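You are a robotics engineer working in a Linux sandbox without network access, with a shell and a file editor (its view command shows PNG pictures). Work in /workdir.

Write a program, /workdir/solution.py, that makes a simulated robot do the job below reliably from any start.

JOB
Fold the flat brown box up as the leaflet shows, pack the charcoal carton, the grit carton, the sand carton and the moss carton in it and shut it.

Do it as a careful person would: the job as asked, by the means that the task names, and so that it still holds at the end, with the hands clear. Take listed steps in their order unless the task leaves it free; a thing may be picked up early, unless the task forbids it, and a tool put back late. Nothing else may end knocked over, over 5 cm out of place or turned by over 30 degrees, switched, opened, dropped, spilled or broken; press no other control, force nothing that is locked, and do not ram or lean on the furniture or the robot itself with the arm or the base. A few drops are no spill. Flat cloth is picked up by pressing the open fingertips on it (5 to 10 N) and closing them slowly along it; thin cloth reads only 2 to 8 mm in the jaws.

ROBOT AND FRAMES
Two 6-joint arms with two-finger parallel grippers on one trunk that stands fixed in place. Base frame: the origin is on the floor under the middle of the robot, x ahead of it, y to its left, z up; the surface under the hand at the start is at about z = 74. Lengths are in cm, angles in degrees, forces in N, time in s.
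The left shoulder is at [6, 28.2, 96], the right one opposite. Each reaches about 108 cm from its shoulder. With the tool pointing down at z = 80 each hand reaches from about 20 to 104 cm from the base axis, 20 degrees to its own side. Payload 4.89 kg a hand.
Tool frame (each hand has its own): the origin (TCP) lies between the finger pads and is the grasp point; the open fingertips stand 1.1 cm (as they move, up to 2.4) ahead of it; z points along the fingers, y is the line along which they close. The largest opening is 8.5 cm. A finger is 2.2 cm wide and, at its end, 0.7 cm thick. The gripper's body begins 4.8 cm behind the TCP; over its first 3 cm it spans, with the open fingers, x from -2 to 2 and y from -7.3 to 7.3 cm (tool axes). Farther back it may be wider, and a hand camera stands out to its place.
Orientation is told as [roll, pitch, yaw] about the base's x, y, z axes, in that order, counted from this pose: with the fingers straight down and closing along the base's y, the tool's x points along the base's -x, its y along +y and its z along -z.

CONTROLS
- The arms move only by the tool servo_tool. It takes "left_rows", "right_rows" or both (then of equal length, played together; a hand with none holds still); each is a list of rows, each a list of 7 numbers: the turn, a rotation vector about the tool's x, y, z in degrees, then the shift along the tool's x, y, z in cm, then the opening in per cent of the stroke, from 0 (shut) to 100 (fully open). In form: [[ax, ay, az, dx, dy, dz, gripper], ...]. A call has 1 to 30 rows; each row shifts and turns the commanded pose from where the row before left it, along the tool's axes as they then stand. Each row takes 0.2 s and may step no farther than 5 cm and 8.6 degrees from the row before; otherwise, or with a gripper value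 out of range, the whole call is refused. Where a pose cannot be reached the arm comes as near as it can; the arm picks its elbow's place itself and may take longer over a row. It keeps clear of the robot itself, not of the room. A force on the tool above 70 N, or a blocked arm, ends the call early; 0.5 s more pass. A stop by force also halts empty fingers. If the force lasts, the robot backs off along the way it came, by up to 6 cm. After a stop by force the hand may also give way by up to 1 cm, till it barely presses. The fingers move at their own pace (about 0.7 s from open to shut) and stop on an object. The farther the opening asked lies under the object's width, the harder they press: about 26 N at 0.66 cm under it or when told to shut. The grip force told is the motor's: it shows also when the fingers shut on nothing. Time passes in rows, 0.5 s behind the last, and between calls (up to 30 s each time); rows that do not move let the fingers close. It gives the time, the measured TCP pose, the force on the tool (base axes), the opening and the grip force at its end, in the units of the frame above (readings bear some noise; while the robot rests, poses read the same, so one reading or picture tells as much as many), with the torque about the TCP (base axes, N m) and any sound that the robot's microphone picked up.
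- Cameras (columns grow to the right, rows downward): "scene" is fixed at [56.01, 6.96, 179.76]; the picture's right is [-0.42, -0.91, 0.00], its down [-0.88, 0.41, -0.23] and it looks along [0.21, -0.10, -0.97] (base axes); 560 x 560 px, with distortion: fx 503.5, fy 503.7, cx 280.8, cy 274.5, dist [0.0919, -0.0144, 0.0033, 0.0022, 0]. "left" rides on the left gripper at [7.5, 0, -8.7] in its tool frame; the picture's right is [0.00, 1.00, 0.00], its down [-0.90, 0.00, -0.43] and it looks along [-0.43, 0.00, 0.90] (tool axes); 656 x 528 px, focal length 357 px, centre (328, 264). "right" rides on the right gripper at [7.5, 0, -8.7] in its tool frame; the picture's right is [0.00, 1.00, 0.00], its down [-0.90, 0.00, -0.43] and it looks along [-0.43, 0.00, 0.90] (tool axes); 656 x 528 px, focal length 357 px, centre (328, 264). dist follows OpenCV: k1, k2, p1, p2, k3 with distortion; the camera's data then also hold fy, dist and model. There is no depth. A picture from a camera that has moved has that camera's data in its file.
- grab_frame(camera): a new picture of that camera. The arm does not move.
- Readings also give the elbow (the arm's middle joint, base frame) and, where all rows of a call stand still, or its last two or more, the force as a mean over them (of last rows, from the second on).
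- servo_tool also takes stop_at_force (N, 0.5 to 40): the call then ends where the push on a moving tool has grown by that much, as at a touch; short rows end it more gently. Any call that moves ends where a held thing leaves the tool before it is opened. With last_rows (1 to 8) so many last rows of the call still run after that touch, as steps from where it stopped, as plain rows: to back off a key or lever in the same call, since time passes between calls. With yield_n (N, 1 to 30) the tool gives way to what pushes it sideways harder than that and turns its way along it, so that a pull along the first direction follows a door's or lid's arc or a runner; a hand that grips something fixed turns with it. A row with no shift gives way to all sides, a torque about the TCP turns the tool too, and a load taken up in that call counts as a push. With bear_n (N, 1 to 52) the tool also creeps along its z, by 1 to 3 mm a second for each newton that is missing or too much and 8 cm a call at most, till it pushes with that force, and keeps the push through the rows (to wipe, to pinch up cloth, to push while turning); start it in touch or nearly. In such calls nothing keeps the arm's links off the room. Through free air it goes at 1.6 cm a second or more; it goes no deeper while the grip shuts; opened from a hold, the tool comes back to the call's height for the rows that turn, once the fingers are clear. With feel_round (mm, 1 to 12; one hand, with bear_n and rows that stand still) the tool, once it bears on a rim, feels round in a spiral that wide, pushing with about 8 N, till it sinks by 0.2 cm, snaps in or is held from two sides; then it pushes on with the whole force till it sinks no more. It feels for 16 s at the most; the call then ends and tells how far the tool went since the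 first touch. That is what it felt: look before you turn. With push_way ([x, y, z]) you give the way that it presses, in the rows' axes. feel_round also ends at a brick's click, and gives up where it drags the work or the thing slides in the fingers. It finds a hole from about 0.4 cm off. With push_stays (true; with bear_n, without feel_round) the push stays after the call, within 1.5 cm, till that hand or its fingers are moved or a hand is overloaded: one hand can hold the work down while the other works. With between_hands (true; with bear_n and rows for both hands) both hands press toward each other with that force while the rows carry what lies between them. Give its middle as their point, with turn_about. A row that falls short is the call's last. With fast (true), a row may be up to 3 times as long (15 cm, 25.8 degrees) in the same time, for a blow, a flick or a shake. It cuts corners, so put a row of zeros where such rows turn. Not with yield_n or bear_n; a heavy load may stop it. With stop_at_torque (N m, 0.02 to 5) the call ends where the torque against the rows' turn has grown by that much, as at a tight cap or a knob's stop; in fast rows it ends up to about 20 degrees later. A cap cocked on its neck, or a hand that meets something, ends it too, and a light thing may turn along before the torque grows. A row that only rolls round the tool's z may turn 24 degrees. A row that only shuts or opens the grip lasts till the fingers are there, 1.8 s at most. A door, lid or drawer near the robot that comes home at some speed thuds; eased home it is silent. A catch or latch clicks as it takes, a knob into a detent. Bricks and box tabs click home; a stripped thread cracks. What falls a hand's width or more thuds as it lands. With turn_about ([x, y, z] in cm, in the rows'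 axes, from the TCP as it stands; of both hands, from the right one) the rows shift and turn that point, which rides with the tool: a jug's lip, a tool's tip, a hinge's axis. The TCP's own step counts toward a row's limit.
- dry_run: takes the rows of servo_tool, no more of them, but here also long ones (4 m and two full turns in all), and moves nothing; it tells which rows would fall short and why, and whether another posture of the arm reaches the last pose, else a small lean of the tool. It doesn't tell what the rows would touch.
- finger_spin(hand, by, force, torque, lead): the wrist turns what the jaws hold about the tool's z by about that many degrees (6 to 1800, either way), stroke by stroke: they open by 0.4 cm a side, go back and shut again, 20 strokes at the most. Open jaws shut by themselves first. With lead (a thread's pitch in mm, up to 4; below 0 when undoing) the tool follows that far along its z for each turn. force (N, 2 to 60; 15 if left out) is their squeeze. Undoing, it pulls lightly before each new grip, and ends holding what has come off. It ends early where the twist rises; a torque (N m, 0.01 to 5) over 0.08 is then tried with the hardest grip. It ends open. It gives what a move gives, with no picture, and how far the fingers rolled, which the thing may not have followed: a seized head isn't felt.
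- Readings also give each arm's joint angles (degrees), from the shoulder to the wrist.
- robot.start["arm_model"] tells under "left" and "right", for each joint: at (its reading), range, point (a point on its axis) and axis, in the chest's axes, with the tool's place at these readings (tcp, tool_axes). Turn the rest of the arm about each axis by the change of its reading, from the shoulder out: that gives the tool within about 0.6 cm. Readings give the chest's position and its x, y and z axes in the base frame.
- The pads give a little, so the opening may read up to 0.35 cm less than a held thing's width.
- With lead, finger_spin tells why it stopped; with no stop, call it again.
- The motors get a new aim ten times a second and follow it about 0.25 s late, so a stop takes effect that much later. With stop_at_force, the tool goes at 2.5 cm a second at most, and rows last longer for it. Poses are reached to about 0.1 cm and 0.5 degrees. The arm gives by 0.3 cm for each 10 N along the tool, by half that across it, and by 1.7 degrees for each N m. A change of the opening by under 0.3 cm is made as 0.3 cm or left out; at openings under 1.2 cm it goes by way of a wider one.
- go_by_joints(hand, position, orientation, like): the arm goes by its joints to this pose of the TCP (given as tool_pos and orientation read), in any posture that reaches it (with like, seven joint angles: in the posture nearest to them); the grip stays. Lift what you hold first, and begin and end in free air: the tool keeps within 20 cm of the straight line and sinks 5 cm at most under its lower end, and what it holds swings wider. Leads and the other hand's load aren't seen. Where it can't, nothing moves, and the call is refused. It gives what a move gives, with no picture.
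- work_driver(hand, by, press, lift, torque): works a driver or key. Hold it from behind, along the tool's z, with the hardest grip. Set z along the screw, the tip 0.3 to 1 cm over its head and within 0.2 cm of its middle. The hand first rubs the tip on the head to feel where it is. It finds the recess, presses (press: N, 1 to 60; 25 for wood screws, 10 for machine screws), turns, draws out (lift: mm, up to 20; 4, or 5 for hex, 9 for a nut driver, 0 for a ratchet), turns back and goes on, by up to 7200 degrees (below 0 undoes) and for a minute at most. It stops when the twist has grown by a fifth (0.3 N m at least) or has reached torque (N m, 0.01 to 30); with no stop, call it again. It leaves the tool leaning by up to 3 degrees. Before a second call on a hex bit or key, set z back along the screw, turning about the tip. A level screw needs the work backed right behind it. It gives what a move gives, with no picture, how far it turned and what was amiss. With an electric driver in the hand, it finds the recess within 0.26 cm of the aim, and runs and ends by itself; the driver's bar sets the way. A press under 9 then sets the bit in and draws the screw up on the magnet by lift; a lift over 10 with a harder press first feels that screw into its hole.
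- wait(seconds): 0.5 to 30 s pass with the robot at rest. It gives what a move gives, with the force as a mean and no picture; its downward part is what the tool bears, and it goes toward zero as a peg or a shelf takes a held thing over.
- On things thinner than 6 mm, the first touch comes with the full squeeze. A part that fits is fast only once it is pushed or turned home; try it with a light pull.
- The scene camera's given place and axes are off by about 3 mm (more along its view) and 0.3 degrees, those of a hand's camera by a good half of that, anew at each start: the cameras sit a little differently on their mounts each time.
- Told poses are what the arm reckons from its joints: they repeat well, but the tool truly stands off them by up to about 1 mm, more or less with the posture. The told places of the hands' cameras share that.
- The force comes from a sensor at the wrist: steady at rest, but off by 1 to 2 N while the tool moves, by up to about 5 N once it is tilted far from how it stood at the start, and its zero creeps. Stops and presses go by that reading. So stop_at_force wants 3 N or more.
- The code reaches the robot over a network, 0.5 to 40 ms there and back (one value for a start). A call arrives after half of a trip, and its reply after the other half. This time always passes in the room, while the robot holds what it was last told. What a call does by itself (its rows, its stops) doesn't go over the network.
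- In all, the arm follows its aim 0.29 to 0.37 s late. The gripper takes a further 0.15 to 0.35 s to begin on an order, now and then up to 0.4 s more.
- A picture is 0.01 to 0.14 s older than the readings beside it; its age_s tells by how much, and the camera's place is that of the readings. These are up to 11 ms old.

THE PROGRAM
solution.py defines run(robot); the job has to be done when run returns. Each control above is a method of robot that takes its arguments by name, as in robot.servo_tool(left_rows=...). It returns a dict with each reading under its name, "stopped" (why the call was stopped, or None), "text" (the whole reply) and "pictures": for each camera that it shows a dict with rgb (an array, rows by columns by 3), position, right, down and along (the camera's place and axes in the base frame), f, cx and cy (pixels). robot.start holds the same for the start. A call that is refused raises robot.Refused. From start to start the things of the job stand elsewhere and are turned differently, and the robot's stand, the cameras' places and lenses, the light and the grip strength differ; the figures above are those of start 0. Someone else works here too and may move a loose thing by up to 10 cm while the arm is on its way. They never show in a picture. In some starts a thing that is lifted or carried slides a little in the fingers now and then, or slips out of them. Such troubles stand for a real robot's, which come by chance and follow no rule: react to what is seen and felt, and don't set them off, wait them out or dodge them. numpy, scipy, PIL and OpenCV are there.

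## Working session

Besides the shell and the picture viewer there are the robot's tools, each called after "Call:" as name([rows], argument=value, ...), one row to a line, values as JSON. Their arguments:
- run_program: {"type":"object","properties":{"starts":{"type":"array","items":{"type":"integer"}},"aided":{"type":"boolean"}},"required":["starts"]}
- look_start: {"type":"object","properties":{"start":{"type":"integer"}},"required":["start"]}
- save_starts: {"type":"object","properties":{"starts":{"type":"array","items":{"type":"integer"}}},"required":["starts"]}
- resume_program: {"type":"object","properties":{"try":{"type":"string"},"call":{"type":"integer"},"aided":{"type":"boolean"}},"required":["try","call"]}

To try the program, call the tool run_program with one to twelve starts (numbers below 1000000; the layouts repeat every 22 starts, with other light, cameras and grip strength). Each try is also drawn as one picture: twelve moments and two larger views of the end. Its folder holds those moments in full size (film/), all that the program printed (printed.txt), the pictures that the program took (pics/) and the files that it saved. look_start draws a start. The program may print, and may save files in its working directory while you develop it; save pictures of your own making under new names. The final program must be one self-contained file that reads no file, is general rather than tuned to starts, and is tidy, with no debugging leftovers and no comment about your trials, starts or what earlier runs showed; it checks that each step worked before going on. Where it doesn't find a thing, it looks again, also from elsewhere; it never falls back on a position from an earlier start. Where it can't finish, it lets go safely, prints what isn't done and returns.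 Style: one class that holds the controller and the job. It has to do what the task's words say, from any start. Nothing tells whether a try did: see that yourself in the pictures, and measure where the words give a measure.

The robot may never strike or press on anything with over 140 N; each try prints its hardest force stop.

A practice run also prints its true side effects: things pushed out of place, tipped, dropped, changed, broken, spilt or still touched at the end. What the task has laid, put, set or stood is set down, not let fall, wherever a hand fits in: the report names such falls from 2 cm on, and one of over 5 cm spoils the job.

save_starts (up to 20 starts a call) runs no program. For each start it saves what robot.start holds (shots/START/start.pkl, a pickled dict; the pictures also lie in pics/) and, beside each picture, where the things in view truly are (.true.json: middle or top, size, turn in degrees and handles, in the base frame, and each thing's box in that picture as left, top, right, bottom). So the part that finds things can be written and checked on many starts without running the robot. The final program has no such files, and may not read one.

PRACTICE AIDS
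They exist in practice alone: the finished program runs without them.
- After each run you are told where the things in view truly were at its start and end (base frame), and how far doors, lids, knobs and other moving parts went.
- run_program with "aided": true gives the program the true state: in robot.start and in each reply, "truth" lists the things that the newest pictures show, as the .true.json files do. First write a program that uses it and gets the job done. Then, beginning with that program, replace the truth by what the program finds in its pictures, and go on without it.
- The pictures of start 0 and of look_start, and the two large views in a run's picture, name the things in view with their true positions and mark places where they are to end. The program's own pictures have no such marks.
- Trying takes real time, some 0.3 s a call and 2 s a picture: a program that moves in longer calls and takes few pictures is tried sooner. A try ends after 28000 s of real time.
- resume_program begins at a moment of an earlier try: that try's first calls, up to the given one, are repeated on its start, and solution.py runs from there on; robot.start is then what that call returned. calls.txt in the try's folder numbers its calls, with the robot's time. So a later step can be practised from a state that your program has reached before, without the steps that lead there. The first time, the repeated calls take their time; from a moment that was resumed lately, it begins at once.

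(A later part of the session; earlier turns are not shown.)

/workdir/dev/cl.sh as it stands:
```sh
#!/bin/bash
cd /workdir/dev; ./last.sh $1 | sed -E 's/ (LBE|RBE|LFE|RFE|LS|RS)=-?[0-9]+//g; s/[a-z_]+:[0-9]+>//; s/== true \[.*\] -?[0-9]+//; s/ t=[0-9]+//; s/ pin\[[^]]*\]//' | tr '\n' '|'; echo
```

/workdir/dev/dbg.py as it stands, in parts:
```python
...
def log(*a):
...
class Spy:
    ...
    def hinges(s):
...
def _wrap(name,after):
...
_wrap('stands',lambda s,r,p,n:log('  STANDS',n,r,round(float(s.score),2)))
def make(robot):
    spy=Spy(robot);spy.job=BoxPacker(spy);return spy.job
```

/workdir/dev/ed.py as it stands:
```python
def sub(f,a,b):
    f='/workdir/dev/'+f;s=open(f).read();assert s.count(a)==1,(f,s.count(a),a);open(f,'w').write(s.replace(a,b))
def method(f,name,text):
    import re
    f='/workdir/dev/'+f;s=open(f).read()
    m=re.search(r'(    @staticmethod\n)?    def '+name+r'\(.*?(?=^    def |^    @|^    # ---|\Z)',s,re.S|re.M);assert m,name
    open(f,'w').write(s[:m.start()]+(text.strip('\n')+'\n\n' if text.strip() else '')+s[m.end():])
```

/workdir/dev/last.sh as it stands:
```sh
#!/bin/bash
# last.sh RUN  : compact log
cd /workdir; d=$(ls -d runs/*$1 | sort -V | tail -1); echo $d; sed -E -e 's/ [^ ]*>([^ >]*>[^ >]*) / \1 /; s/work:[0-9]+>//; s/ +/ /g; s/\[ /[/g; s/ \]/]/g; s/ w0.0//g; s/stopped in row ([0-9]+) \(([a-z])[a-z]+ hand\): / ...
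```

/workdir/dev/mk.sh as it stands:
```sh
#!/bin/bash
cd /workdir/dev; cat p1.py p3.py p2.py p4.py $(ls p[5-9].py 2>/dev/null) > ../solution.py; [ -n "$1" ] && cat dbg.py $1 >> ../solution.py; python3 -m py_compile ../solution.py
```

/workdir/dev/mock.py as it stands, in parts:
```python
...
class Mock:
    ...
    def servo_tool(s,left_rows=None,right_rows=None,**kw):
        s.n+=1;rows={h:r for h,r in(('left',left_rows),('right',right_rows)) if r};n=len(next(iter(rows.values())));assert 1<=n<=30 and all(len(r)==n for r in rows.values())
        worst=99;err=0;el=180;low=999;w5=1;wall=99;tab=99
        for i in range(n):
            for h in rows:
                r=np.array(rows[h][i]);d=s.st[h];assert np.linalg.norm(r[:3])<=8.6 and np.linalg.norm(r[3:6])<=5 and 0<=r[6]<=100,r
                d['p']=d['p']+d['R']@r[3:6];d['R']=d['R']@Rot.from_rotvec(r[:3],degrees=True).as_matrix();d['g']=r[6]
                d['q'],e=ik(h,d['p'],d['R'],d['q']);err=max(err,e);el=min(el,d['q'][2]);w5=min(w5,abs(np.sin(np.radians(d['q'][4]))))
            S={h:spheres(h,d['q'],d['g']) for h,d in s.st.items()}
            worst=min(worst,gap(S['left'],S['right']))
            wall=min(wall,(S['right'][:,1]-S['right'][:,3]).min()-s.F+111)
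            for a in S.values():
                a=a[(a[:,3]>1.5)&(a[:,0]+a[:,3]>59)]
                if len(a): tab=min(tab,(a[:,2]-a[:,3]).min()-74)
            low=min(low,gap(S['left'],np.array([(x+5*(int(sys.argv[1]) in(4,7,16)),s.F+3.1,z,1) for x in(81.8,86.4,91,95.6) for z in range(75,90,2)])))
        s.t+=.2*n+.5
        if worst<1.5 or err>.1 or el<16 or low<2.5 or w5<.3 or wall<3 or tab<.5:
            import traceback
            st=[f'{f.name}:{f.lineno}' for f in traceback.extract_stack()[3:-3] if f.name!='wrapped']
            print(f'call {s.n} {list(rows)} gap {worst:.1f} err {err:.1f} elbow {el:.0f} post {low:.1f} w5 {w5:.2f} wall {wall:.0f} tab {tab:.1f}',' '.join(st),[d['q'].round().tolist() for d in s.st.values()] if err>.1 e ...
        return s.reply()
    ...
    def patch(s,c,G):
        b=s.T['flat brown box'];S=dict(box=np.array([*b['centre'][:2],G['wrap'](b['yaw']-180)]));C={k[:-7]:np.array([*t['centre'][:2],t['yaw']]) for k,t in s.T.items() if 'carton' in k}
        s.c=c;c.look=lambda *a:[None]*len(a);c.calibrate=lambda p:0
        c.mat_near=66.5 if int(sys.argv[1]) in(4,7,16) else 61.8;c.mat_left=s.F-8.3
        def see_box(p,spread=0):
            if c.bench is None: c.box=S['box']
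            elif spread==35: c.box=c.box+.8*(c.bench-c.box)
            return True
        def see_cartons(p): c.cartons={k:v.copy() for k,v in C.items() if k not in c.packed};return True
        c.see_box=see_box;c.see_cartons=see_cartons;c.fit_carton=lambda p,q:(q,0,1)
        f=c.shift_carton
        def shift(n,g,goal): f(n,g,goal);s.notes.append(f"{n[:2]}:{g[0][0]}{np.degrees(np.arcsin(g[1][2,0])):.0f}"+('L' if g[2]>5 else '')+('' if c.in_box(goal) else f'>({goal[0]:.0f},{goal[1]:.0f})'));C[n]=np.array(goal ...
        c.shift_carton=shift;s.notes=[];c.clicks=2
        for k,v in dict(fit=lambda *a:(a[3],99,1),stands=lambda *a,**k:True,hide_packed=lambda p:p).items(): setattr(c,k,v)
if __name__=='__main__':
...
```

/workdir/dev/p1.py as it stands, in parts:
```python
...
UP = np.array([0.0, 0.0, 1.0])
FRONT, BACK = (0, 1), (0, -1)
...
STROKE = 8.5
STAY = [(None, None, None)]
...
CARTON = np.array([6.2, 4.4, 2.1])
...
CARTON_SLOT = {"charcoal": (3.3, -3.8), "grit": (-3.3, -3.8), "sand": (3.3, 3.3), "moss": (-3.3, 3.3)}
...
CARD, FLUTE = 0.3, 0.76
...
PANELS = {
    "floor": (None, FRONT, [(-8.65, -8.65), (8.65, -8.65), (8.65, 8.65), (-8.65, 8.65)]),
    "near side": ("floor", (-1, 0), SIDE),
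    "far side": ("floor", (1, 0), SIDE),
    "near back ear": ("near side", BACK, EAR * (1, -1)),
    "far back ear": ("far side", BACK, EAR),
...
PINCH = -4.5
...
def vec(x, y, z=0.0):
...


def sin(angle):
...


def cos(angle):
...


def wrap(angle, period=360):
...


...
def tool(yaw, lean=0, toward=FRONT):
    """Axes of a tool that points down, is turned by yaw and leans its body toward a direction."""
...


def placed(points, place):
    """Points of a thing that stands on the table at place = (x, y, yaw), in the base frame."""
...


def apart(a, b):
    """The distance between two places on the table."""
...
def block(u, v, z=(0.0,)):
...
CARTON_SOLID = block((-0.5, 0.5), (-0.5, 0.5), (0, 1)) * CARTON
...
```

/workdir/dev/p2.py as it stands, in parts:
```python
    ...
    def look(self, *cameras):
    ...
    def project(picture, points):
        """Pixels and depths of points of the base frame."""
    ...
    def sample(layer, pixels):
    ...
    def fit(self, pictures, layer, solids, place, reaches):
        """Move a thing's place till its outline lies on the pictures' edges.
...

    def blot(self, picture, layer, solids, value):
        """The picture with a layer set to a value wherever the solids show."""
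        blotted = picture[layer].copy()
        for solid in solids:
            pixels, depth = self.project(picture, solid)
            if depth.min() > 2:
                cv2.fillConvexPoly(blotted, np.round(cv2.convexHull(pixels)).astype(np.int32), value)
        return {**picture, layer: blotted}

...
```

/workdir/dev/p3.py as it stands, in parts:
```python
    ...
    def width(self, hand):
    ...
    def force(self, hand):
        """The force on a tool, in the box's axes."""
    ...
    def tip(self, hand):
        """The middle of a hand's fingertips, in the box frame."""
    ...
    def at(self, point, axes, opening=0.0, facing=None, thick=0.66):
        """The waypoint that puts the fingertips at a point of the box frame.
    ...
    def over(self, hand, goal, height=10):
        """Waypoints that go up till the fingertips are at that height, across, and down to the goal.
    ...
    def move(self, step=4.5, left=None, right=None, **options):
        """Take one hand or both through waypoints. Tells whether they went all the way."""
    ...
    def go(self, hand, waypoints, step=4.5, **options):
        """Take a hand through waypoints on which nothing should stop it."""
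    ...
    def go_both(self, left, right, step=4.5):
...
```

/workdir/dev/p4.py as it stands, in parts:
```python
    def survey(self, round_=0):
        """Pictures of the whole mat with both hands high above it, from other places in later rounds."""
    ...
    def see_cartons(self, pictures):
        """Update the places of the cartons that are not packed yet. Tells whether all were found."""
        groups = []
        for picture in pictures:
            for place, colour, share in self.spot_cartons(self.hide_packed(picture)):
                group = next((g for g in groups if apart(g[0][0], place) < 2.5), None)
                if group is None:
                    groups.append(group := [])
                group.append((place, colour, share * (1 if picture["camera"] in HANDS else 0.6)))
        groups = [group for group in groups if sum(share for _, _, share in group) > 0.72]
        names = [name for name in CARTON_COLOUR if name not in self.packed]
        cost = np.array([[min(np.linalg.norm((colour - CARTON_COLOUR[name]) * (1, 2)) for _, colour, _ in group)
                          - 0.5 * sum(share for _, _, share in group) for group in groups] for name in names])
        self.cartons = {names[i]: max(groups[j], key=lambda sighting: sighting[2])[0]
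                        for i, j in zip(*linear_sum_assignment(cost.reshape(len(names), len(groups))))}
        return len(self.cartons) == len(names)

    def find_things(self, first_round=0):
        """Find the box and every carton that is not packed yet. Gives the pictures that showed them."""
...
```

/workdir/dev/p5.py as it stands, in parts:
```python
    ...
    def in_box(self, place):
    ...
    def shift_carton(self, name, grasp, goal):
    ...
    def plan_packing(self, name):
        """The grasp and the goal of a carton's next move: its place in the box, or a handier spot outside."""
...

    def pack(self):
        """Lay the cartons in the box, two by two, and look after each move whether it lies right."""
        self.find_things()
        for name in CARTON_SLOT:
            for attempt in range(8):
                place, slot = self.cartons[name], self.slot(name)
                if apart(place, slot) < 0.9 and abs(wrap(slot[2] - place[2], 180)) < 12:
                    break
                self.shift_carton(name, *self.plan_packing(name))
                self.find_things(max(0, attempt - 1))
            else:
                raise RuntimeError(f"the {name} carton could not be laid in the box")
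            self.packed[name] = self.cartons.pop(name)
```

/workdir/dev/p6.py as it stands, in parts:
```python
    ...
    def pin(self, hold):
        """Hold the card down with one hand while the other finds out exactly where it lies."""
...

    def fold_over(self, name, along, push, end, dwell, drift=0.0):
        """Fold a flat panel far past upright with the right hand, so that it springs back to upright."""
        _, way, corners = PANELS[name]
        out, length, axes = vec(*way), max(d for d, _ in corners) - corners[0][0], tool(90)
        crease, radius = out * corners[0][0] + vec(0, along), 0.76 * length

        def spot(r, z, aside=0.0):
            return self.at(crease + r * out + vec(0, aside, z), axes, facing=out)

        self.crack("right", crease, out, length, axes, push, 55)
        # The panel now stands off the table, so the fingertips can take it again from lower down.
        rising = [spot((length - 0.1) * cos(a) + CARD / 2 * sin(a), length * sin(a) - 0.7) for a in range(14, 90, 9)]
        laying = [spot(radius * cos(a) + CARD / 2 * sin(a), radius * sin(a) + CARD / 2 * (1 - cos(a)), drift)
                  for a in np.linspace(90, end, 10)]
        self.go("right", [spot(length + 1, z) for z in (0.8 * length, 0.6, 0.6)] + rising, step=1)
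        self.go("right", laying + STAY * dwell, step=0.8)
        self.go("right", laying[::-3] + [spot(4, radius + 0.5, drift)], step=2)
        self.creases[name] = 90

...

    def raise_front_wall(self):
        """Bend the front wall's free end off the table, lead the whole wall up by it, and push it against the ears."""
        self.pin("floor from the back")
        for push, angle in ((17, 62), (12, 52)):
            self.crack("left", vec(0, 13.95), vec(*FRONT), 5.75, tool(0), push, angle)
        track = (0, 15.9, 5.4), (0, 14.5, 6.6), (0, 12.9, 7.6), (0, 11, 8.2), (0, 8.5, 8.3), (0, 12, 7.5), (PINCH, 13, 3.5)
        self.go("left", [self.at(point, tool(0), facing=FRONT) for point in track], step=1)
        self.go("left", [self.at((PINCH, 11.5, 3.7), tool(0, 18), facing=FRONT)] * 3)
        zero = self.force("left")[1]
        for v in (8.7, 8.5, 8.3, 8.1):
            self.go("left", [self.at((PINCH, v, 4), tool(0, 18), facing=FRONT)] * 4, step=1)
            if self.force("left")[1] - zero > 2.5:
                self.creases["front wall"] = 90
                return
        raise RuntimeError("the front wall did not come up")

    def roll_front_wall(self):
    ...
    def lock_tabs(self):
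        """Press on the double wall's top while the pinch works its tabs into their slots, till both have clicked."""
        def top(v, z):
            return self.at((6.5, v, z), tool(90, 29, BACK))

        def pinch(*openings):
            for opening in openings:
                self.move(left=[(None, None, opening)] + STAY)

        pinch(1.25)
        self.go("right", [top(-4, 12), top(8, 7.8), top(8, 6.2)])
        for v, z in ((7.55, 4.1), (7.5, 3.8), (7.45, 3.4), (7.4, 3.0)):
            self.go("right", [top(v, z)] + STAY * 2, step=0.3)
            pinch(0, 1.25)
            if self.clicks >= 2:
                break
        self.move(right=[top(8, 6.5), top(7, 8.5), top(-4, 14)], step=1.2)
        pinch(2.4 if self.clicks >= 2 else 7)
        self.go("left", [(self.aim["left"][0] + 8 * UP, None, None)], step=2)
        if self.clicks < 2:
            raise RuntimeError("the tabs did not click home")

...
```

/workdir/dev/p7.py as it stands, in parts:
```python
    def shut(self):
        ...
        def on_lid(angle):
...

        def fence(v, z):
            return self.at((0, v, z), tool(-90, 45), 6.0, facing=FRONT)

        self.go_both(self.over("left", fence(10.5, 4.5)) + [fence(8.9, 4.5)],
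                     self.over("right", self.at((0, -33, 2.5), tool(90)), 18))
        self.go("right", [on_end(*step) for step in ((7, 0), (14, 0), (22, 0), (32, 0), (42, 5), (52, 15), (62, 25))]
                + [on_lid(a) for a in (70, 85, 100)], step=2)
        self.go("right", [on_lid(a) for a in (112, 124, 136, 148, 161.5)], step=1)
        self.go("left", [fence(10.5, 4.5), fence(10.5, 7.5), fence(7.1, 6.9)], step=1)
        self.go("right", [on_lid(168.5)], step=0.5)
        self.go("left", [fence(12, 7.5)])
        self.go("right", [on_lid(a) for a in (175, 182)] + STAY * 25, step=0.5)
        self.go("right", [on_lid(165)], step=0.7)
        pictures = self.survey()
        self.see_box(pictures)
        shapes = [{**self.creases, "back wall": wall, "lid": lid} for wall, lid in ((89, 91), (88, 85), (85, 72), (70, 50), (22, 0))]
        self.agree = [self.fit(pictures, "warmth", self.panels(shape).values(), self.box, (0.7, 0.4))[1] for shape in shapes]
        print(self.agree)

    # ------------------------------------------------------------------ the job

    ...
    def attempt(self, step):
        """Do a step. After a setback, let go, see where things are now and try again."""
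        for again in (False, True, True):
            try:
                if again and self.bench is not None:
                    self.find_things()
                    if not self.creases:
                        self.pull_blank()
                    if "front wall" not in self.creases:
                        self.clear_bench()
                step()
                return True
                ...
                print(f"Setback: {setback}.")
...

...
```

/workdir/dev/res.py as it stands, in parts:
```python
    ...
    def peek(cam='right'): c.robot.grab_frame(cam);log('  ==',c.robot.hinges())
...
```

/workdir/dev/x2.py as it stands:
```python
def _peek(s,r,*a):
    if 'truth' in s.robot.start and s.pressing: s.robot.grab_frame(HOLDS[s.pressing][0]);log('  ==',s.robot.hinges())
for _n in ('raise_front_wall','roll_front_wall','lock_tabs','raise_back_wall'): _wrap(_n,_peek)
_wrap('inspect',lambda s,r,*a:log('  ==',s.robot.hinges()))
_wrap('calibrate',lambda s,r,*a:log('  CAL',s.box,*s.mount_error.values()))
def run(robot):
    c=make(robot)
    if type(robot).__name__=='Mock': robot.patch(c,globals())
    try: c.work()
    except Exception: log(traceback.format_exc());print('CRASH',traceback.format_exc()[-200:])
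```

```bash
cd /workdir/dev && ./last.sh 054_start8 | sed -n '/raise_front/,/Setback/p' | head -16 | sed -E 's/[a-z_]+:[0-9]+>//' | cut -c1-120;  ./last.sh 054_start8 | sed -n '/make_room/,$p' | grep -v -E "withdraw|survey|press:23[12]|pin:7|crack|let_go|pick:" | sed -E 's/ (LBE|RBE|LFE|RFE|LS|RS)=-?[0-9]+//g; s/[a-z_]+:[0-9]+>//' | cut -c1-150; grep -B3 STOP <(./last.sh 034_start4) | head -8 | cut -c1-150
```

```text
92 t=205 crack:818 l [-0.01 21.02 0.02] F[-3.3 0.9 6.7] pin[-7 -3 34] 
93 t=207 crack:821 l [0.07 20.26 0.] F[-1.8 12.4 6.4] pin[-7 -4 34] 
94 t=208 crack:821 l [0.08 20.16 0.02] F[-0.9 16.6 6.9] pin[-6 -4 34] 
95 t=211 crack:828 l [0.08 17.12 4.8] F[-0.8 6. 6.6] pin[-6 -5 34] 
96 t=213 crack:818 l [-0.03 21. 0.01] F[-2.4 0.8 7.3] pin[-6 -4 33] 
97 t=215 crack:821 l [0.03 20.55 0.01] F[-0. 16.3 6.4] pin[-6 -6 33] 
98 t=218 crack:828 l [-0.02 17.93 3.97] F[-0.6 2. 0.3] pin[-6 -6 34] 
99 t=220 crack:818 l [-0.03 20.99 0.03] F[-1.1 -0.1 7.3] pin[-7 -5 36] 
100 t=221 crack:821 l [0.06 20.47 0.03] F[-2.5 15.3 6.2] pin[-6 -6 36] 
101 t=224 crack:828 l [-0. 17.93 4.03] F[0.1 1.4 -0.6] pin[-7 -5 36] 
102 t=226 crack:818 l [-0.02 21.02 0.] F[-0.6 0.5 7.1] pin[-6 -5 36] 
103 t=227 crack:821 l [0.04 20.44 0.] F[-2.4 13.9 6.4] pin[-6 -6 36] 
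104 t=228 crack:821 l [0.06 20.42 0.01] F[-2.2 16.4 6.3] pin[-6 -7 36] 
105 t=231 crack:828 l [0.01 17.87 4.03] F[-0.8 1.8 -0.1] pin[-6 -6 36] 
PRINT Setback: a panel's edge could not be lifted.
115 t=247 pin:791 l [1.03 18.06 20.05] F[-0.1 -0.7 0.3] 
142 t=297 make_room_for_lid:931 l [-4.47 8.36 1.26] F[2.8 -0.9 0.4] w0.95 pin[-6 -6 35] 
143 t=300 release:245 r [0.07 -3.24 7.19] F[-1.6 -2. -0.1] 
144 t=302 make_room_for_lid:933 r [-0.07 -15.98 24.09] F[-1.2 0.1 -0.3] 
145 t=304 make_room_for_lid:935 l [-4.47 8.35 1.4] F[-0.1 -0.3 -0.2] w0.92 
 BOX True [69.36 5.59 0.06] true [69.4, 5.7, 74.4] 0 tilt 1 IW=120 WT=60
148 t=306 pinch:946 l [-4.12 8.48 1.4] F[-0.1 0. 0.] w1.21 
149 t=309 lock_tabs:949 r [6.33 8.01 6.19] F[-1.2 -1.5 0.9] 
150 t=312 lock_tabs:951 r [6.57 7.51 5.33] F[-3.4 -5.3 20.3] 
151 t=313 pinch:946 l [-4.14 8.49 1.4] F[3.8 1.1 -0.1] w0.92 
152 t=315 pinch:946 l [-4.17 8.45 1.49] F[-0.1 -0.7 0.1] w1.21 heard: click, click
153 t=319 lock_tabs:955 r [6.43 -4.02 14.02] F[-0.9 -2. -0.1] 
154 t=320 pinch:946 l [-4.14 8.46 1.48] F[-0.2 -0.6 -0.1] w2.39 
155 t=322 lock_tabs:957 l [-4.17 8.48 9.45] F[0.3 -0.6 0.1] w2.39 
 BOX True [69.54 5.84 0.93] true [69.5, 5.9, 74.1] 1 IW=120 WT=81
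162 t=331 raise_back_wall:974 l [0.04 9.38 2.95] F[-0.8 14.2 2.6] pin[-11 -3 36] 
163 t=338 raise_back_wall:975 l [0.05 -12.64 17.9] F[0.6 1.8 7.9] pin[-11 -3 36] 
164 t=339 raise_back_wall:975 l [0.05 -12.64 17.9] F[0.6 1.8 7.9] pin[-11 -3 36] 
165 t=342 raise_back_wall:977 l [-0.04 1.78 14.45] F[-2.6 2.7 2.8] pin[-11 -4 36] 
166 t=344 raise_back_wall:978 l [0.09 7.73 20.11] F[-0.5 0.2 0.4] pin[-11 -3 36] 
 == true [69.6, 4.2, 79.2] 1 tilt 36 BW=36 IW=99 WT=80
 BOX True [69.56 5.72 1.22] true [69.6, 4.8, 78.1] 1 tilt 27 BW=27 IW=100 WT=80
178 t=368 fold_over:849 r [-9.43 -22.5 3.7] F[-3.9 -0.1 0.4] pin[0 0 34] 
179 t=373 fold_over:850 r [-5.41 -25.55 0.82] F[0.3 1. 4.2] pin[0 -0 34] 
180 t=375 fold_over:851 r [-12.88 -25.45 3.84] F[-0.4 0.5 -0.2] pin[0 0 34] 
181 t=377 fold_wings_and_flap:987 r [12.95 -32. 8.01] F[-0.4 0.3 -0.6] pin[-1 2 34] 
185 t=388 fold_over:849 r [9.45 -22.5 3.75] F[3.3 -0.6 -1.1] pin[-1 2 35] 
186 t=392 fold_over:850 r [5.59 -25.52 0.76] F[1.8 0.6 2.4] pin[-1 1 34] 
187 t=394 fold_over:851 r [12.84 -25.51 3.88] F[-0.8 0.6 0.] pin[-2 1 35] 
188 t=396 fold_wings_and_flap:987 r [12.91 -32.02 8.04] F[-0.4 0.5 -0.4] pin[-1 2 34] 
193 t=408 fold_over:849 r [-0.06 -31.89 3.74] F[0.8 -2.6 0.] pin[-1 2 35] 
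194 t=412 fold_over:850 r [-0.04 -28.33 1.73] F[-0.3 0.3 1.8] pin[-1 1 34] 
195 t=414 fold_over:851 r [-0.03 -35.33 3.82] F[-0.4 0.1 -0.1] pin[-1 1 34] 
196 t=418 inspect:798 r [-2.13 -34.93 18.95] F[-0.3 0.2 -0.6] pin[-1 1 34] 
 BOX False [69.56 5.72 1.22] true [69.8, 4.8, 78.0] 1 tilt 26 BW=26 IW=100 LLW=92 LF=83 RLW=90 WT=80
 STANDS near wing True 0.68
 STANDS far wing True 0.66
 STANDS flap True 0.66
 == true [69.8, 4.8, 78.0] 1 tilt 26 BW=26 IW=100 LLW=92 LF=83 RLW=90 WT=80
198 t=420 release:245 l [-0.12 -21.53 6.38] F[-0.8 0.6 -0.7] 
199 t=421 fold_wings_and_flap:992 l [0.04 -10.02 20.03] F[0.3 0.2 -0.2] 
 BOX True [69.88 5.78 1.35] true [69.8, 5.8, 74.1] 1 BW=26 IW=100 LLW=92 L=-1 LF=83 RLW=90 WT=79
 CARTONS True charcoal [71.03 26.91 -12.66] e[0.03 -0.09] grit [85.18 30.96 74.21] e[0.18 -0.04] sand [101.74 22.83 8.71] e[0.04 -0.17] moss [91.12 17
209 t=436 carry:681 l [3.28 -3.81 7.99] F[0.4 -0.8 0.1] w4.32 
210 t=440 carry:682 l [3.31 -3.83 1.07] F[-0.2 -0.5 0.7] w4.32 STOP15l touch
 BOX True [69.87 5.78 1.43] true [69.8, 5.8, 74.1] 1 BW=26 IW=100 LLW=92 L=-1 LF=83 RLW=90 WT=79
 CARTONS True charcoal [73.29 1.73 -87.03] e[-0.01 -0.07] grit [85.12 30.94 74.26] e[0.12 -0.06] sand [101.69 22.82 8.45] e[-0.01 -0.18] moss [91.09 1
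222 t=459 carry:681 l [-3.35 -3.84 7.96] F[-0.4 -0.5 -0.7] w4.39 
223 t=463 carry:682 l [-3.36 -3.84 0.89] F[-0.1 0.1 0.2] w4.39 STOP15l touch
 BOX True [69.88 5.79 1.4] true [69.8, 5.8, 74.1] 1 BW=26 IW=100 LLW=92 L=-1 LF=83 RLW=90 WT=79
 CARTONS True grit [66.64 1.75 -88.9] e[0.04 -0.05] sand [101.7 22.85 8.59] e[0. -0.15] moss [91.08 17.23 4.61] e[0.08 -0.07]
235 t=481 carry:681 l [3.2 3.33 8.35] F[-0.3 -0.9 -0.1] w4.39 
236 t=485 carry:682 l [3.22 3.34 1.39] F[-0.4 -0.2 0.] w4.39 STOP15l touch
 BOX True [69.89 5.79 1.41] true [69.8, 5.8, 74.1] 1 BW=26 IW=100 LLW=92 L=-1 LF=83 RLW=90 WT=79
 CARTONS True sand [73.05 9.73 -89.65] e[0.05 -0.07] moss [91.09 17.2 3.95] e[0.09 -0.1]
 BOX True [69.89 5.78 1.38] true [69.8, 5.8, 74.1] 1 BW=26 IW=100 LLW=92 L=-1 LF=83 RLW=90 WT=79
 CARTONS True moss [97.42 14.25 -2.28] e[0.02 -0.05]
259 t=517 carry:681 l [-3.36 3.27 8.14] F[-1. -0.4 -0.3] w4.28 
260 t=521 carry:682 l [-3.33 3.27 1.22] F[-0.5 -0.8 0.5] w4.28 STOP15l touch
 BOX True [69.89 5.79 1.4] true [69.8, 5.8, 74.1] 1 BW=26 IW=100 LLW=92 L=-1 LF=83 RLW=90 WT=79
 CARTONS True moss [66.51 8.91 -88.59] e[0.01 0.01]
267 t=532 shut:1010 l [-0.08 9.66 4.56] F[-1.5 1.7 -1.5] w6.05 r [-0.14 -32.94 2.42] F[-1. 0.3 -0.4] 
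268 t=536 shut:1012 r [-0.14 -12.11 14.63] F[-0.8 -1.8 -0.3] 
269 t=541 shut:1014 r [-0.2 2.48 9.54] F[-1.1 -2.4 1.2] 
270 t=544 shut:1015 l [-0.07 7.9 6.94] F[-0.1 2. -0.7] w6.05 
271 t=545 shut:1016 r [-0.15 2.78 8.52] F[-2.5 -4.9 5.3] 
272 t=546 shut:1017 l [-0.09 12.8 7.48] F[0.4 0.2 -0.8] w6.05 
273 t=552 shut:1018 r [-0.21 3.21 5.74] F[-1. -1.5 1.3] 
274 t=553 shut:1018 r [-0.21 3.21 5.74] F[-0.7 -1.6 1.] 
275 t=555 shut:1019 r [-0.17 2.7 8.93] F[-1.1 -2.3 -0.3] 
 BOX True [69.82 5.78 1.8] true [69.8, 5.8, 74.1] 2 BW=88 IW=103 LLW=92 L=91 LF=88 RLW=90 WT=76
PRINT [631, 722, 531, 376, 375]
PRINT The box is folded, packed and shut.
34 t=61 raise_sides:849>fold_over:841 r [-5.1 -1. 1.31] F[-2.2 -1.1 25.4] pin[3 0 34] 
35 t=63 raise_sides:849>fold_over:842 r [-13.34 -1.06 4.66] F[0.4 -0.1 0.] pin[2 1 35] 
36 t=66 fold_over:839>crack:807 r [15.15 -1.05 0.03] F[-0.5 -0.3 -0.2] pin[2 1 36] 
37 t=68 fold_over:839>crack:810 r [14.56 -1.2 0.25] F[-1.6 -0.8 2.1] pin[-1 0 1] STOP5l the force on the tool passed its limit at 70 N (the readings a
PRINT Setback: the right hand was held up (STOP5l the force on the tool passed its limit at 70 N (the readings are from after the stop); the commanded
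--
 ~~~~~~~^^^^^^^^^^^^^^^^^^^^^^^^^^^^^^^^^^^^^^^^^^^
 File "solution.py", line 222, in go
```

```bash
cd /workdir/dev && grep -n -A1 -E "^ *(50|51)[ :.]" ../runs/054_start2/calls.txt | cut -c1-300; python3 res.py 054_start2 50 <<'E'
edge=lambda r,z:c.at(vec(8.65+r,-1,z),tool(90),facing=vec(1,0))
c.aim['right']=edge(6,-0.2)[:2]
for r in (5.69,5.38,5.07,4.76,4.5):
    ok=c.move(0.4,right=[edge(r,-0.4)])
    log(c.tip('left'),c.force('left'),c.width('left'),c.reading['left_wrist_torque'])
    peek('left')
    if not ok: break
E
```

```text
50:50 88.5 s servo_tool
51:51 90.0 s servo_tool
52-52 92.2 s servo_tool
054_start2 [ 69.82 -22.31  -1.58] {} floor from the front
```

Call:
resume_program(try="054_start2", call=50, aided=true)

```text
start 2: the program ran to its end; ended at 93 s after 10 calls; force stops 0; side effects: kit box is still touched; kit box left side is still touched; picture: runs/055_start2/film.png
truly, at the start (base frame, cm): flat brown box middle [75.2, -25.1, 74.1], turned 150.0 degrees; charcoal carton middle [87.4, 7.7, 75.0], turned 85.0 degrees; flat brown box inside top [75.2, -25.2, 74.3], turned 150.0 degrees; grit carton middle [66.8, 1.7, 75.0], turned 25.0 degrees; sand carton middle [98.0, -3.0, 75.0], turned -178.0 degrees; moss carton middle [97.1, 10.1, 75.0], turned -1.0 degrees; flat brown box lid middle [64.2, -44.3, 74.1], turned to -0.0 degrees (shut 90.0, open 0.0); flat brown box left lid wing middle [73.0, -49.7, 74.1], turned to 0.0 degrees (shut 90.0, open 0.0); flat brown box back wall middle [69.6, -34.9, 74.1], turned to -0.0 degrees (shut 90.0, open 0.0); flat brown box lid flap middle [59.1, -53.3, 74.1], turned to 0.0 degrees (shut 90.0, open 0.0); flat brown box right lid wing middle [55.2, -39.5,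 74.1], turned to 0.0 degrees (shut 90.0, open 0.0); finial middle [68.2, 23.4, 75.4], turned -90.0 degrees; flat brown box left back ear middle [79.5, -40.5, 74.1], turned to 0.0 degrees (shut 90.0, open 0.0); finial middle [72.8, 23.4, 75.4], turned -90.0 degrees; finial middle [68.2, 28.0, 75.4], turned -90.0 degrees; flat brown box right back ear middle [59.8, -29.2, 74.1], turned to 0.0 degrees (shut 90.0, open 0.0)
truly, at the end (base frame, cm): flat brown box middle [70.0, -22.4, 74.1], turned 178.0 degrees; charcoal carton middle [87.4, 7.7, 75.0], turned 85.0 degrees; flat brown box inside top [70.0, -22.6, 74.3], turned 178.0 degrees; grit carton middle [66.9, 7.0, 75.0], turned 25.0 degrees; sand carton middle [98.0, -3.0, 75.0], turned -178.0 degrees; moss carton middle [97.1, 10.1, 75.0], turned -1.0 degrees; flat brown box left side middle [81.3, -22.8, 74.2], turned to 0.2 degrees (shut 90.0, open 0.0); flat brown box front wall middle [70.3, -11.1, 74.2], turned to 0.1 degrees (shut 90.0, open 0.0); flat brown box left back ear middle [80.9, -34.0, 74.2], turned to 0.0 degrees (shut 90.0, open 0.0); flat brown box wall top middle [70.4, -8.1, 74.2], turned to 0.2 degrees (shut 90.0, open 0.0); flat brown box right side middle [58.9, -22.1, 75.2], turned to 23.0 degrees (shut 90.0, open 0.0); flat brown box left front ear middle [81.6, -11.5, 74.2], turned to 0.2 degrees (shut 90.0, open 0.0); flat brown box right front ear middle [59.2, -10.9, 75.2], turned to 0.2 degrees (shut 90.0, open 0.0); flat brown box inner wall middle [70.5, -5.2, 74.2], turned to 0.1 degrees (shut 90.0, open 0.0); flat brown box back wall middle [69.6, -33.8, 74.1], turned to 0.1 degrees (shut 90.0, open 0.0); flat brown box right back ear middle [58.6, -33.4, 75.2], turned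 to 0.1 degrees (shut 90.0, open 0.0)
truly, parts that move: flat brown box lid turns from 90 (shut) to 0 (open) degrees: -0 at the start, -0 to -0 on the way, 0 at the end; flat brown box left lid wing turns from 90 (shut) to 0 (open) degrees: 0 at the start, 0 to 0.5 on the way, 0.5 at the end; flat brown box back wall turns from 90 (shut) to 0 (open) degrees: -0 at the start, -0.1 to 0.1 on the way, 0.1 at the end; flat brown box lid flap turns from 90 (shut) to 0 (open) degrees: 0 at the start, 0 to 0.4 on the way, 0.4 at the end; flat brown box right lid wing turns from 90 (shut) to 0 (open) degrees: 0 at the start, 0 to 0.9 on the way, 0.9 at the end; flat brown box left back ear turns from 90 (shut) to 0 (open) degrees: 0 at the start, 0 to 0 on the way, 0 at the end; flat brown box right back ear turns from 90 (shut) to 0 (open) degrees: 0 at the start, 0 to 0.1 on the way, 0.1 at the end; flat brown box left side turns from 90 (shut) to 0 (open) degrees: -0 at the start, -0 to 0.3 on the way, 0.2 at the end
```

```bash
cd /workdir/dev && ./last.sh start2
```

```text
runs/055_start2
1 t=89 r [15.05 -1.11 0.01] F[3.6 -0.6 6.4] pin[3 -1 33] 
[0.18 2.13 0.92] [2.82 -0.52 33.3] 0.0 [-0.13, -0.17, 0.09]
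 == true [70.2, -22.5, 74.1] -1 RS=23
3 t=90 r [14.94 -1.1 -0.01] F[6.3 -1.1 5.7] pin[3 -1 34] 
[0.18 2.13 0.92] [3.02 -0.52 33.5] 0.0 [-0.14, -0.13, 0.06]
 == true [70.2, -22.5, 74.1] -1 RS=23
5 t=91 r [14.82 -1.1 0.01] F[14.8 -0.9 4.5] pin[1 -0 34] 
[0.16 2.13 0.92] [1.31 -0.36 33.7] 0.0 [-0.15, -0.12, 0.07]
 == true [70.2, -22.5, 74.1] -1 RS=23
7 t=92 r [14.62 -1.19 0.02] F[18.3 -1. 2.6] pin[-3 -0 35] 
[0.04 2.14 0.94] [-2.89 -0.28 34.9] 0.0 [-0.11, 0.03, -0.06]
 == true [70.1, -22.4, 74.1] -1 RS=23
9 t=93 r [14.45 -1.23 0.01] F[21.2 -2.9 1.4] pin[-6 1 35] 
[-0.07 2.13 0.95] [-5.82 0.64 35.4] 0.0 [-0.13, 0.12, -0.08]
 == true [70.0, -22.4, 74.1] -2 RS=23
```

```bash
cd /workdir/dev && python3 - <<'E'
from ed import *
method('p6.py','crack','''
    def crack(self, hand, crease, out, length, axes, push):
        """Bend a flat panel part of the way up: push on its edge, and let friction carry the edge along."""
        def edge(r, z):
            return self.at(crease + r * out + z * UP, axes, facing=out)

        way = self.over(hand, edge(length + 0.7, 1), 8)
        for harder in (0, 2, 4):
            # The near edges overhang the table, and a push on the far ones bends the arm upward.
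            start, depth = {-1: (-0.6, -0.6), 0: (-0.2, -0.2), 1: (-0.2, -0.4)}[out[0]]
            self.go(hand, way + [edge(length + 0.7, z) for z in (0.3, start, start)])
            zero, radius = self.force(hand) @ out, length - 0.03 * push
            for _ in range(6):
                self.go(hand, [edge(radius, depth)] * 2, step=0.4)
                missing, height = push + harder - (self.force(hand) @ out - zero), self.tip(hand)[2]
                if missing < 2 and height < 0.06:
                    break
                radius -= np.clip(0.045 * missing, 0, 0.5)
                depth -= np.clip(height, 0, 0.3)
            already_up = (self.tip(hand) - crease) @ out < length - 0.6
            self.go(hand, [edge(radius * cos(a), depth + (length - 0.3) * sin(a)) for a in range(4, 57, 4)])
            lifted = already_up or self.force(hand) @ out - zero > 1.8
            way = [edge(length + 1, 0.8 * length)]
            if lifted:
                break
        # The panel now stands off the table, so the fingertips can take it again from lower down.
        way += [edge(length + 0.8, 0.3)] * 2 + [edge(length * cos(a) + CARD / 2, length * sin(a) - 1.2) for a in (21, 60)]
        self.go(hand, way, step=0.6)
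''')
method('p6.py','fold_over','''
    def fold_over(self, name, along, push, end, dwell, drift=0.0):
        """Fold a flat panel far past upright with the right hand, so that it springs back to upright."""
        _, way, corners = PANELS[name]
        out, length, axes = vec(*way), max(d for d, _ in corners) - corners[0][0], tool(90)
        crease, radius = out * corners[0][0] + vec(0, along), 0.76 * length

        def on_face(a):
            up_face, normal = out * cos(a) + UP * sin(a), out * sin(a) - UP * cos(a)
            return self.at(crease + vec(0, drift, CARD / 2) + radius * up_face + CARD / 2 * normal, axes, facing=out)

        self.crack("right", crease, out, length, axes, push)
        laying = [on_face(a) for a in np.linspace(90, end, 10)]
        self.go("right", laying + STAY * dwell, step=0.8)
        self.go("right", laying[::-3] + [self.at(crease + 4 * out + vec(0, drift, radius + 0.5), axes, facing=out)], step=2)
        self.creases[name] = 90
''')
method('p6.py','raise_front_wall','''
    def raise_front_wall(self):
        """Bend the front wall's free end off the table, lead the whole wall up by it, and push it against the ears."""
        self.pin("floor from the back")
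        self.crack("left", vec(0, 13.95), vec(*FRONT), 5.75, tool(0), 17)
        track = (0, 15.9, 5.2), (0, 14.5, 6.5), (0, 12.9, 7.6), (0, 11, 8.2), (0, 8.5, 8.3), (PINCH, 11, 7.5), (PINCH, 11, 4)
        way = [self.at(point, tool(0), facing=FRONT) for point in track]
        self.go("left", way + [self.at((PINCH, 10.3, 4), tool(0, 18), facing=FRONT)] * 4, step=1)
        zero = self.force("left")[1]
        for v in (8.7, 8.5, 8.3, 8.1):
            self.go("left", [self.at((PINCH, v, 4), tool(0, 18), facing=FRONT)] * 4, step=1)
            if self.force("left")[1] - zero > 2.5:
                self.creases["front wall"] = 90
                return
        raise RuntimeError("the front wall did not come up")
''')
sub('p6.py','''        for v, z in ((7.55, 4.1), (7.5, 3.8), (7.45, 3.4), (7.4, 3.0)):
            self.go("right", [top(v, z)] + STAY * 2, step=0.3)
            pinch(0, 1.25)
            if self.clicks >= 2:
                break
''','''        for v, z in ((7.55, 4.1), (7.45, 3.6), (7.4, 3.2)):
            self.go("right", [top(v, z)] + STAY * 2, step=0.3)
            pinch(0, 1.25)
''')
sub('p4.py','''        groups = []
        for picture in pictures:
''','''        self.packed = {name: place for name, place in self.packed.items()
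                       if any(len(self.top_colours(picture, place)) > 25 for picture in pictures)}
        groups = []
        for picture in pictures:
''')
sub('p4.py','"""Update the places of the cartons that are not packed yet. Tells whether all were found."""','"""Update the places of the cartons that are not packed yet, or no longer. Tells whether all were found."""')
method('p2.py','fit_carton','''
    def top_colours(self, picture, place):
        """The colours at those of 63 spots on a carton's top at which the picture shows a carton."""
        top = placed(block(np.linspace(-2.8, 2.8, 9), np.linspace(-1.9, 1.9, 7), (CARTON[2],)), place)
        pixels = self.project(picture, top)[0][None]
        return self.sample(picture["colour"], pixels)[self.sample(picture["carton"], pixels) > 0.5]

    def fit_carton(self, picture, place):
        """A carton's exact place, its colour and the share of its outline that shows; None if none is there."""
        solid = CARTON_SOLID + UP * CARD * self.in_box(place)
        place, agree, share = self.fit([picture], "carton", [solid], place, (1.2, 0.7, 0.4))
        colours = self.top_colours(picture, place)
        return (place, np.median(colours, 0), share) if agree >= 18 and share > 0.55 and len(colours) > 25 else None
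''')
method('p5.py','pack','''
    def pack(self):
        """Lay the cartons in the box, two by two, and look after each move whether they lie right."""
        moves = dict.fromkeys(CARTON_SLOT, 0)
        self.find_things()
        while self.cartons:
            name = next(name for name in CARTON_SLOT if name in self.cartons)
            place, slot = self.cartons[name], self.slot(name)
            if apart(place, slot) < 0.9 and abs(wrap(slot[2] - place[2], 180)) < 12:
                self.packed[name] = self.cartons.pop(name)
            elif moves[name] < 8:
                self.shift_carton(name, *self.plan_packing(name))
                self.find_things(max(0, moves[name] - 1))
                moves[name] += 1
            else:
                raise RuntimeError(f"the {name} carton could not be laid in the box")
''')
sub('p2.py','''    def blot(self''','''    def lid_tilt(self, pictures):
        """How far the lid stands open: the tilt at which its print looks the same in two pictures."""
        tilts, likeness = np.arange(-4, 40, 0.5), []
        u, along = np.meshgrid(np.arange(-6.5, 6.6, 0.15), np.arange(6, 15, 0.15))
        for tilt in tilts:
            points = placed(np.dstack([u, along * cos(tilt) - 8.65, along * sin(tilt) + 5.6]), self.box)
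            views = [self.sample(p["smooth"][..., 0], self.project(p, points)[0]) for p in pictures]
            a, b = (view - cv2.GaussianBlur(view, (0, 0), 5) for view in views)
            likeness.append((a * b).sum() / (np.linalg.norm(a) * np.linalg.norm(b) + 1))
        self.score = max(likeness)
        return tilts[np.argmax(likeness)] if max(likeness) > 0.4 else 90

    def blot(self''')
s=open('p7.py').read()
a=s.index('        pictures = self.survey()\n');b=s.index('    # ------------------------------------------------------------------ the job')
s=s[:a]+'''        self.go_both([self.at((0, 24, 16), tool(-90, 30), 6.0)], [self.at((0, -22, 18), tool(90))])
        pictures = []
        for v in (9, -1):
            self.go("left", self.over("left", self.at((-2, v, 20), tool(0), STROKE), 20) + STAY * 5)
            pictures += self.look("left")
        if self.lid_tilt(pictures) > 3.5:
            raise RuntimeError("the lid did not stay down")

'''+s[b:]
s=s.replace('''        self.go("right", [on_lid(a) for a in (112,''','''        self.creases.update({"back wall": 45, "lid": 40})
        self.go("right", [on_lid(a) for a in (112,''')
s=s.replace('for again in (False, True, True):','for again in range(4):')
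open('p7.py','w').write(s)
sub('dbg.py',"def make(robot)","_wrap('lid_tilt',lambda s,r,*a:log('  LID',r,round(float(s.score),2),s.robot.hinges()))\ndef make(robot)")
sub('mock.py',"hide_packed=lambda p:p","hide_packed=lambda p:p,lid_tilt=lambda p:0")
sub('mock.py',"worst<1.5 or","worst<1.2 or")
E
./mk.sh x2.py; python3 mock.py 8 | cut -c1-160; python3 mock.py 4 | cut -c1-160; cat data.py vt.py show.py
```

```text
The box is folded, packed and shut.
8 calls 163 t 402 ch:l0 gr:l0 sa:l-16 mo:l0
The box is folded, packed and shut.
4 calls 174 t 419 ch:l0 gr:r-18 sa:l0 mo:l-22L>(88,11) mo:l0
import glob,os,sys,time
from common import *
exec(''.join(open(f'/workdir/dev/{f}').read() for f in ['p1.py','p3.py','p2.py','p4.py']+sorted(os.path.basename(g) for g in glob.glob('/workdir/dev/p[5-9].py'))))
np.set_printoptions(precision=2,suppress=True,linewidth=200)
def groups(run):
    L=pickle.load(open(run+'/pics.pkl','rb'));fs=sorted(f for f in glob.glob(run+'/pics/*.png'));fs=fs[len(fs)-len(L):];G=[]
    for e,f in zip(L,fs):
        assert e['cam'] in f,(e['cam'],f)
        e['file']=f
        if G and G[-1][-1]['n']==e['n']-1 and e['cam'] not in [g['cam'] for g in G[-1]]: G[-1].append(e)
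        else: G.append([e])
    return G
def setup(g):
    B=BoxPacker.__new__(BoxPacker);e=g[-1]
    B.width=lambda h:e['width'][h];B.box=e['box'].copy();B.creases=e['creases'];B.packed=e['packed'];B.mat_near,B.mat_left=e['mat'];B.cartons={}
    P=[B.analyse(loadpic(x['file']),x['cam']) for x in g];B.pressing=e.get('pressing');B.clicks=e.get('clicks')
    if 'mount' in e: P=[B.remount(p,e['mount'][p['camera']]) for p in P]
    if B.mat_near is None: B.measure_mat(P[:2])
    T=e['T'];b=T.get('flat brown box')
    return B,P,(np.array([*b['centre'][:2],wrap(b['yaw']-180)]) if b else None),{k[:-7]:np.array([*t['centre'][:2],t['yaw']]) for k,t in T.items() if 'carton' in k}
import os;os.environ['OMP_NUM_THREADS']='1';os.environ['OPENBLAS_NUM_THREADS']='1'
from data import *
import multiprocessing as mp,collections,re
cv2.setNumThreads(1)
if os.environ.get('OLD'): exec(open('../runs/'+os.environ['OLD']+'/solution.py').read().split('# ---------------- dev only')[0])
def one(g):
    w=g[-1]['where'];kind=[k for k in('survey','pin','inspect','make_room','pull_blank') if k in w.split('>')[-1]]
    if not kind or not g[-1]['T']: return
    B,P,t,C=setup(g);kind=kind[0]
    if t is None: return
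    T=g[-1]['T']
    if T['flat brown box']['tilt']>1: return
    if 'front wall' in B.creases and abs(T.get('flat brown box front wall',{'now':90})['now']-90)>5: return
    ok=B.see_box(P,spread={'survey':15 if B.creases else 50,'pull_blank':35}.get(kind,10))
    e=B.box-t;ce=None
    if kind=='survey' and ok and len(B.packed)<4:
        B.see_cartons(P);ce=[apart(B.cartons[n],C[n]) if n in B.cartons else 99 for n in C if n not in B.packed]
    return kind+(' '+B.pressing if kind=='pin' and B.pressing else ''),g[-1]['file'][8:],ok,e,ce
if __name__=='__main__':
    G=[g for pat in (sys.argv[1:] or ['03[3-8]*','043*']) for run in sorted(glob.glob('../runs/'+pat)) if os.path.exists(run+'/pics.pkl') for g in groups(run)]
    R=[r for r in mp.Pool().map(one,G) if r];K=collections.defaultdict(list)
    for k,f,ok,e,ce in R:
        if ok: K[k].append([np.hypot(*e[:2]),abs(e[2])])
        if ce: K['cartons']+=[[x,0] for x in ce if x<50]
        if not ok or np.hypot(*e[:2])>.5 or abs(e[2])>1.8 or ce and max(ce)>.7: print(k,f,ok,e,np.array(ce or []))
    for k,v in K.items(): print(k,len(v),np.mean(v,0),np.max(v,0))
from data import *
def show(B,P,solids,place,out='a.png',layer='warmth',reach=1.0,scale=1):
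    ims=[]
    for p in P:
        im=np.ascontiguousarray(np.asarray(p['rgb'])[...,::-1]).copy()
        S=[placed(s,place) for s in solids]
        pts,n=B.outline(p,S)
        if len(pts):
            for q in B.project(p,pts)[0]: cv2.circle(im,tuple(int(round(x)) for x in q),1,(0,0,255),-1)
            e,n,o,_=B.edges(p,layer,S,reach)
            for q in B.project(p,e)[0]+n*o[:,None]: cv2.circle(im,tuple(int(round(x)) for x in q),1,(0,255,0),-1)
        ims.append(cv2.resize(im,None,fx=528/im.shape[0]*scale,fy=528/im.shape[0]*scale))
    cv2.imwrite(out,np.hstack(ims))
```

```bash
cd /workdir/dev && python3 - <<'E'
from ed import *
sub('p6.py','''            lifted = already_up or self.force(hand) @ out - zero > 1.8
            way = [edge(length + 1, 0.8 * length)]
            if lifted:
                break
''','''            way = [edge(length + 1, 0.8 * length)]
            if already_up or self.force(hand) @ out - zero > 1.8:
                break
        else:
            raise RuntimeError("a panel's edge could not be lifted")
''')
E
./mk.sh x2.py
```

```text
(no output)
```

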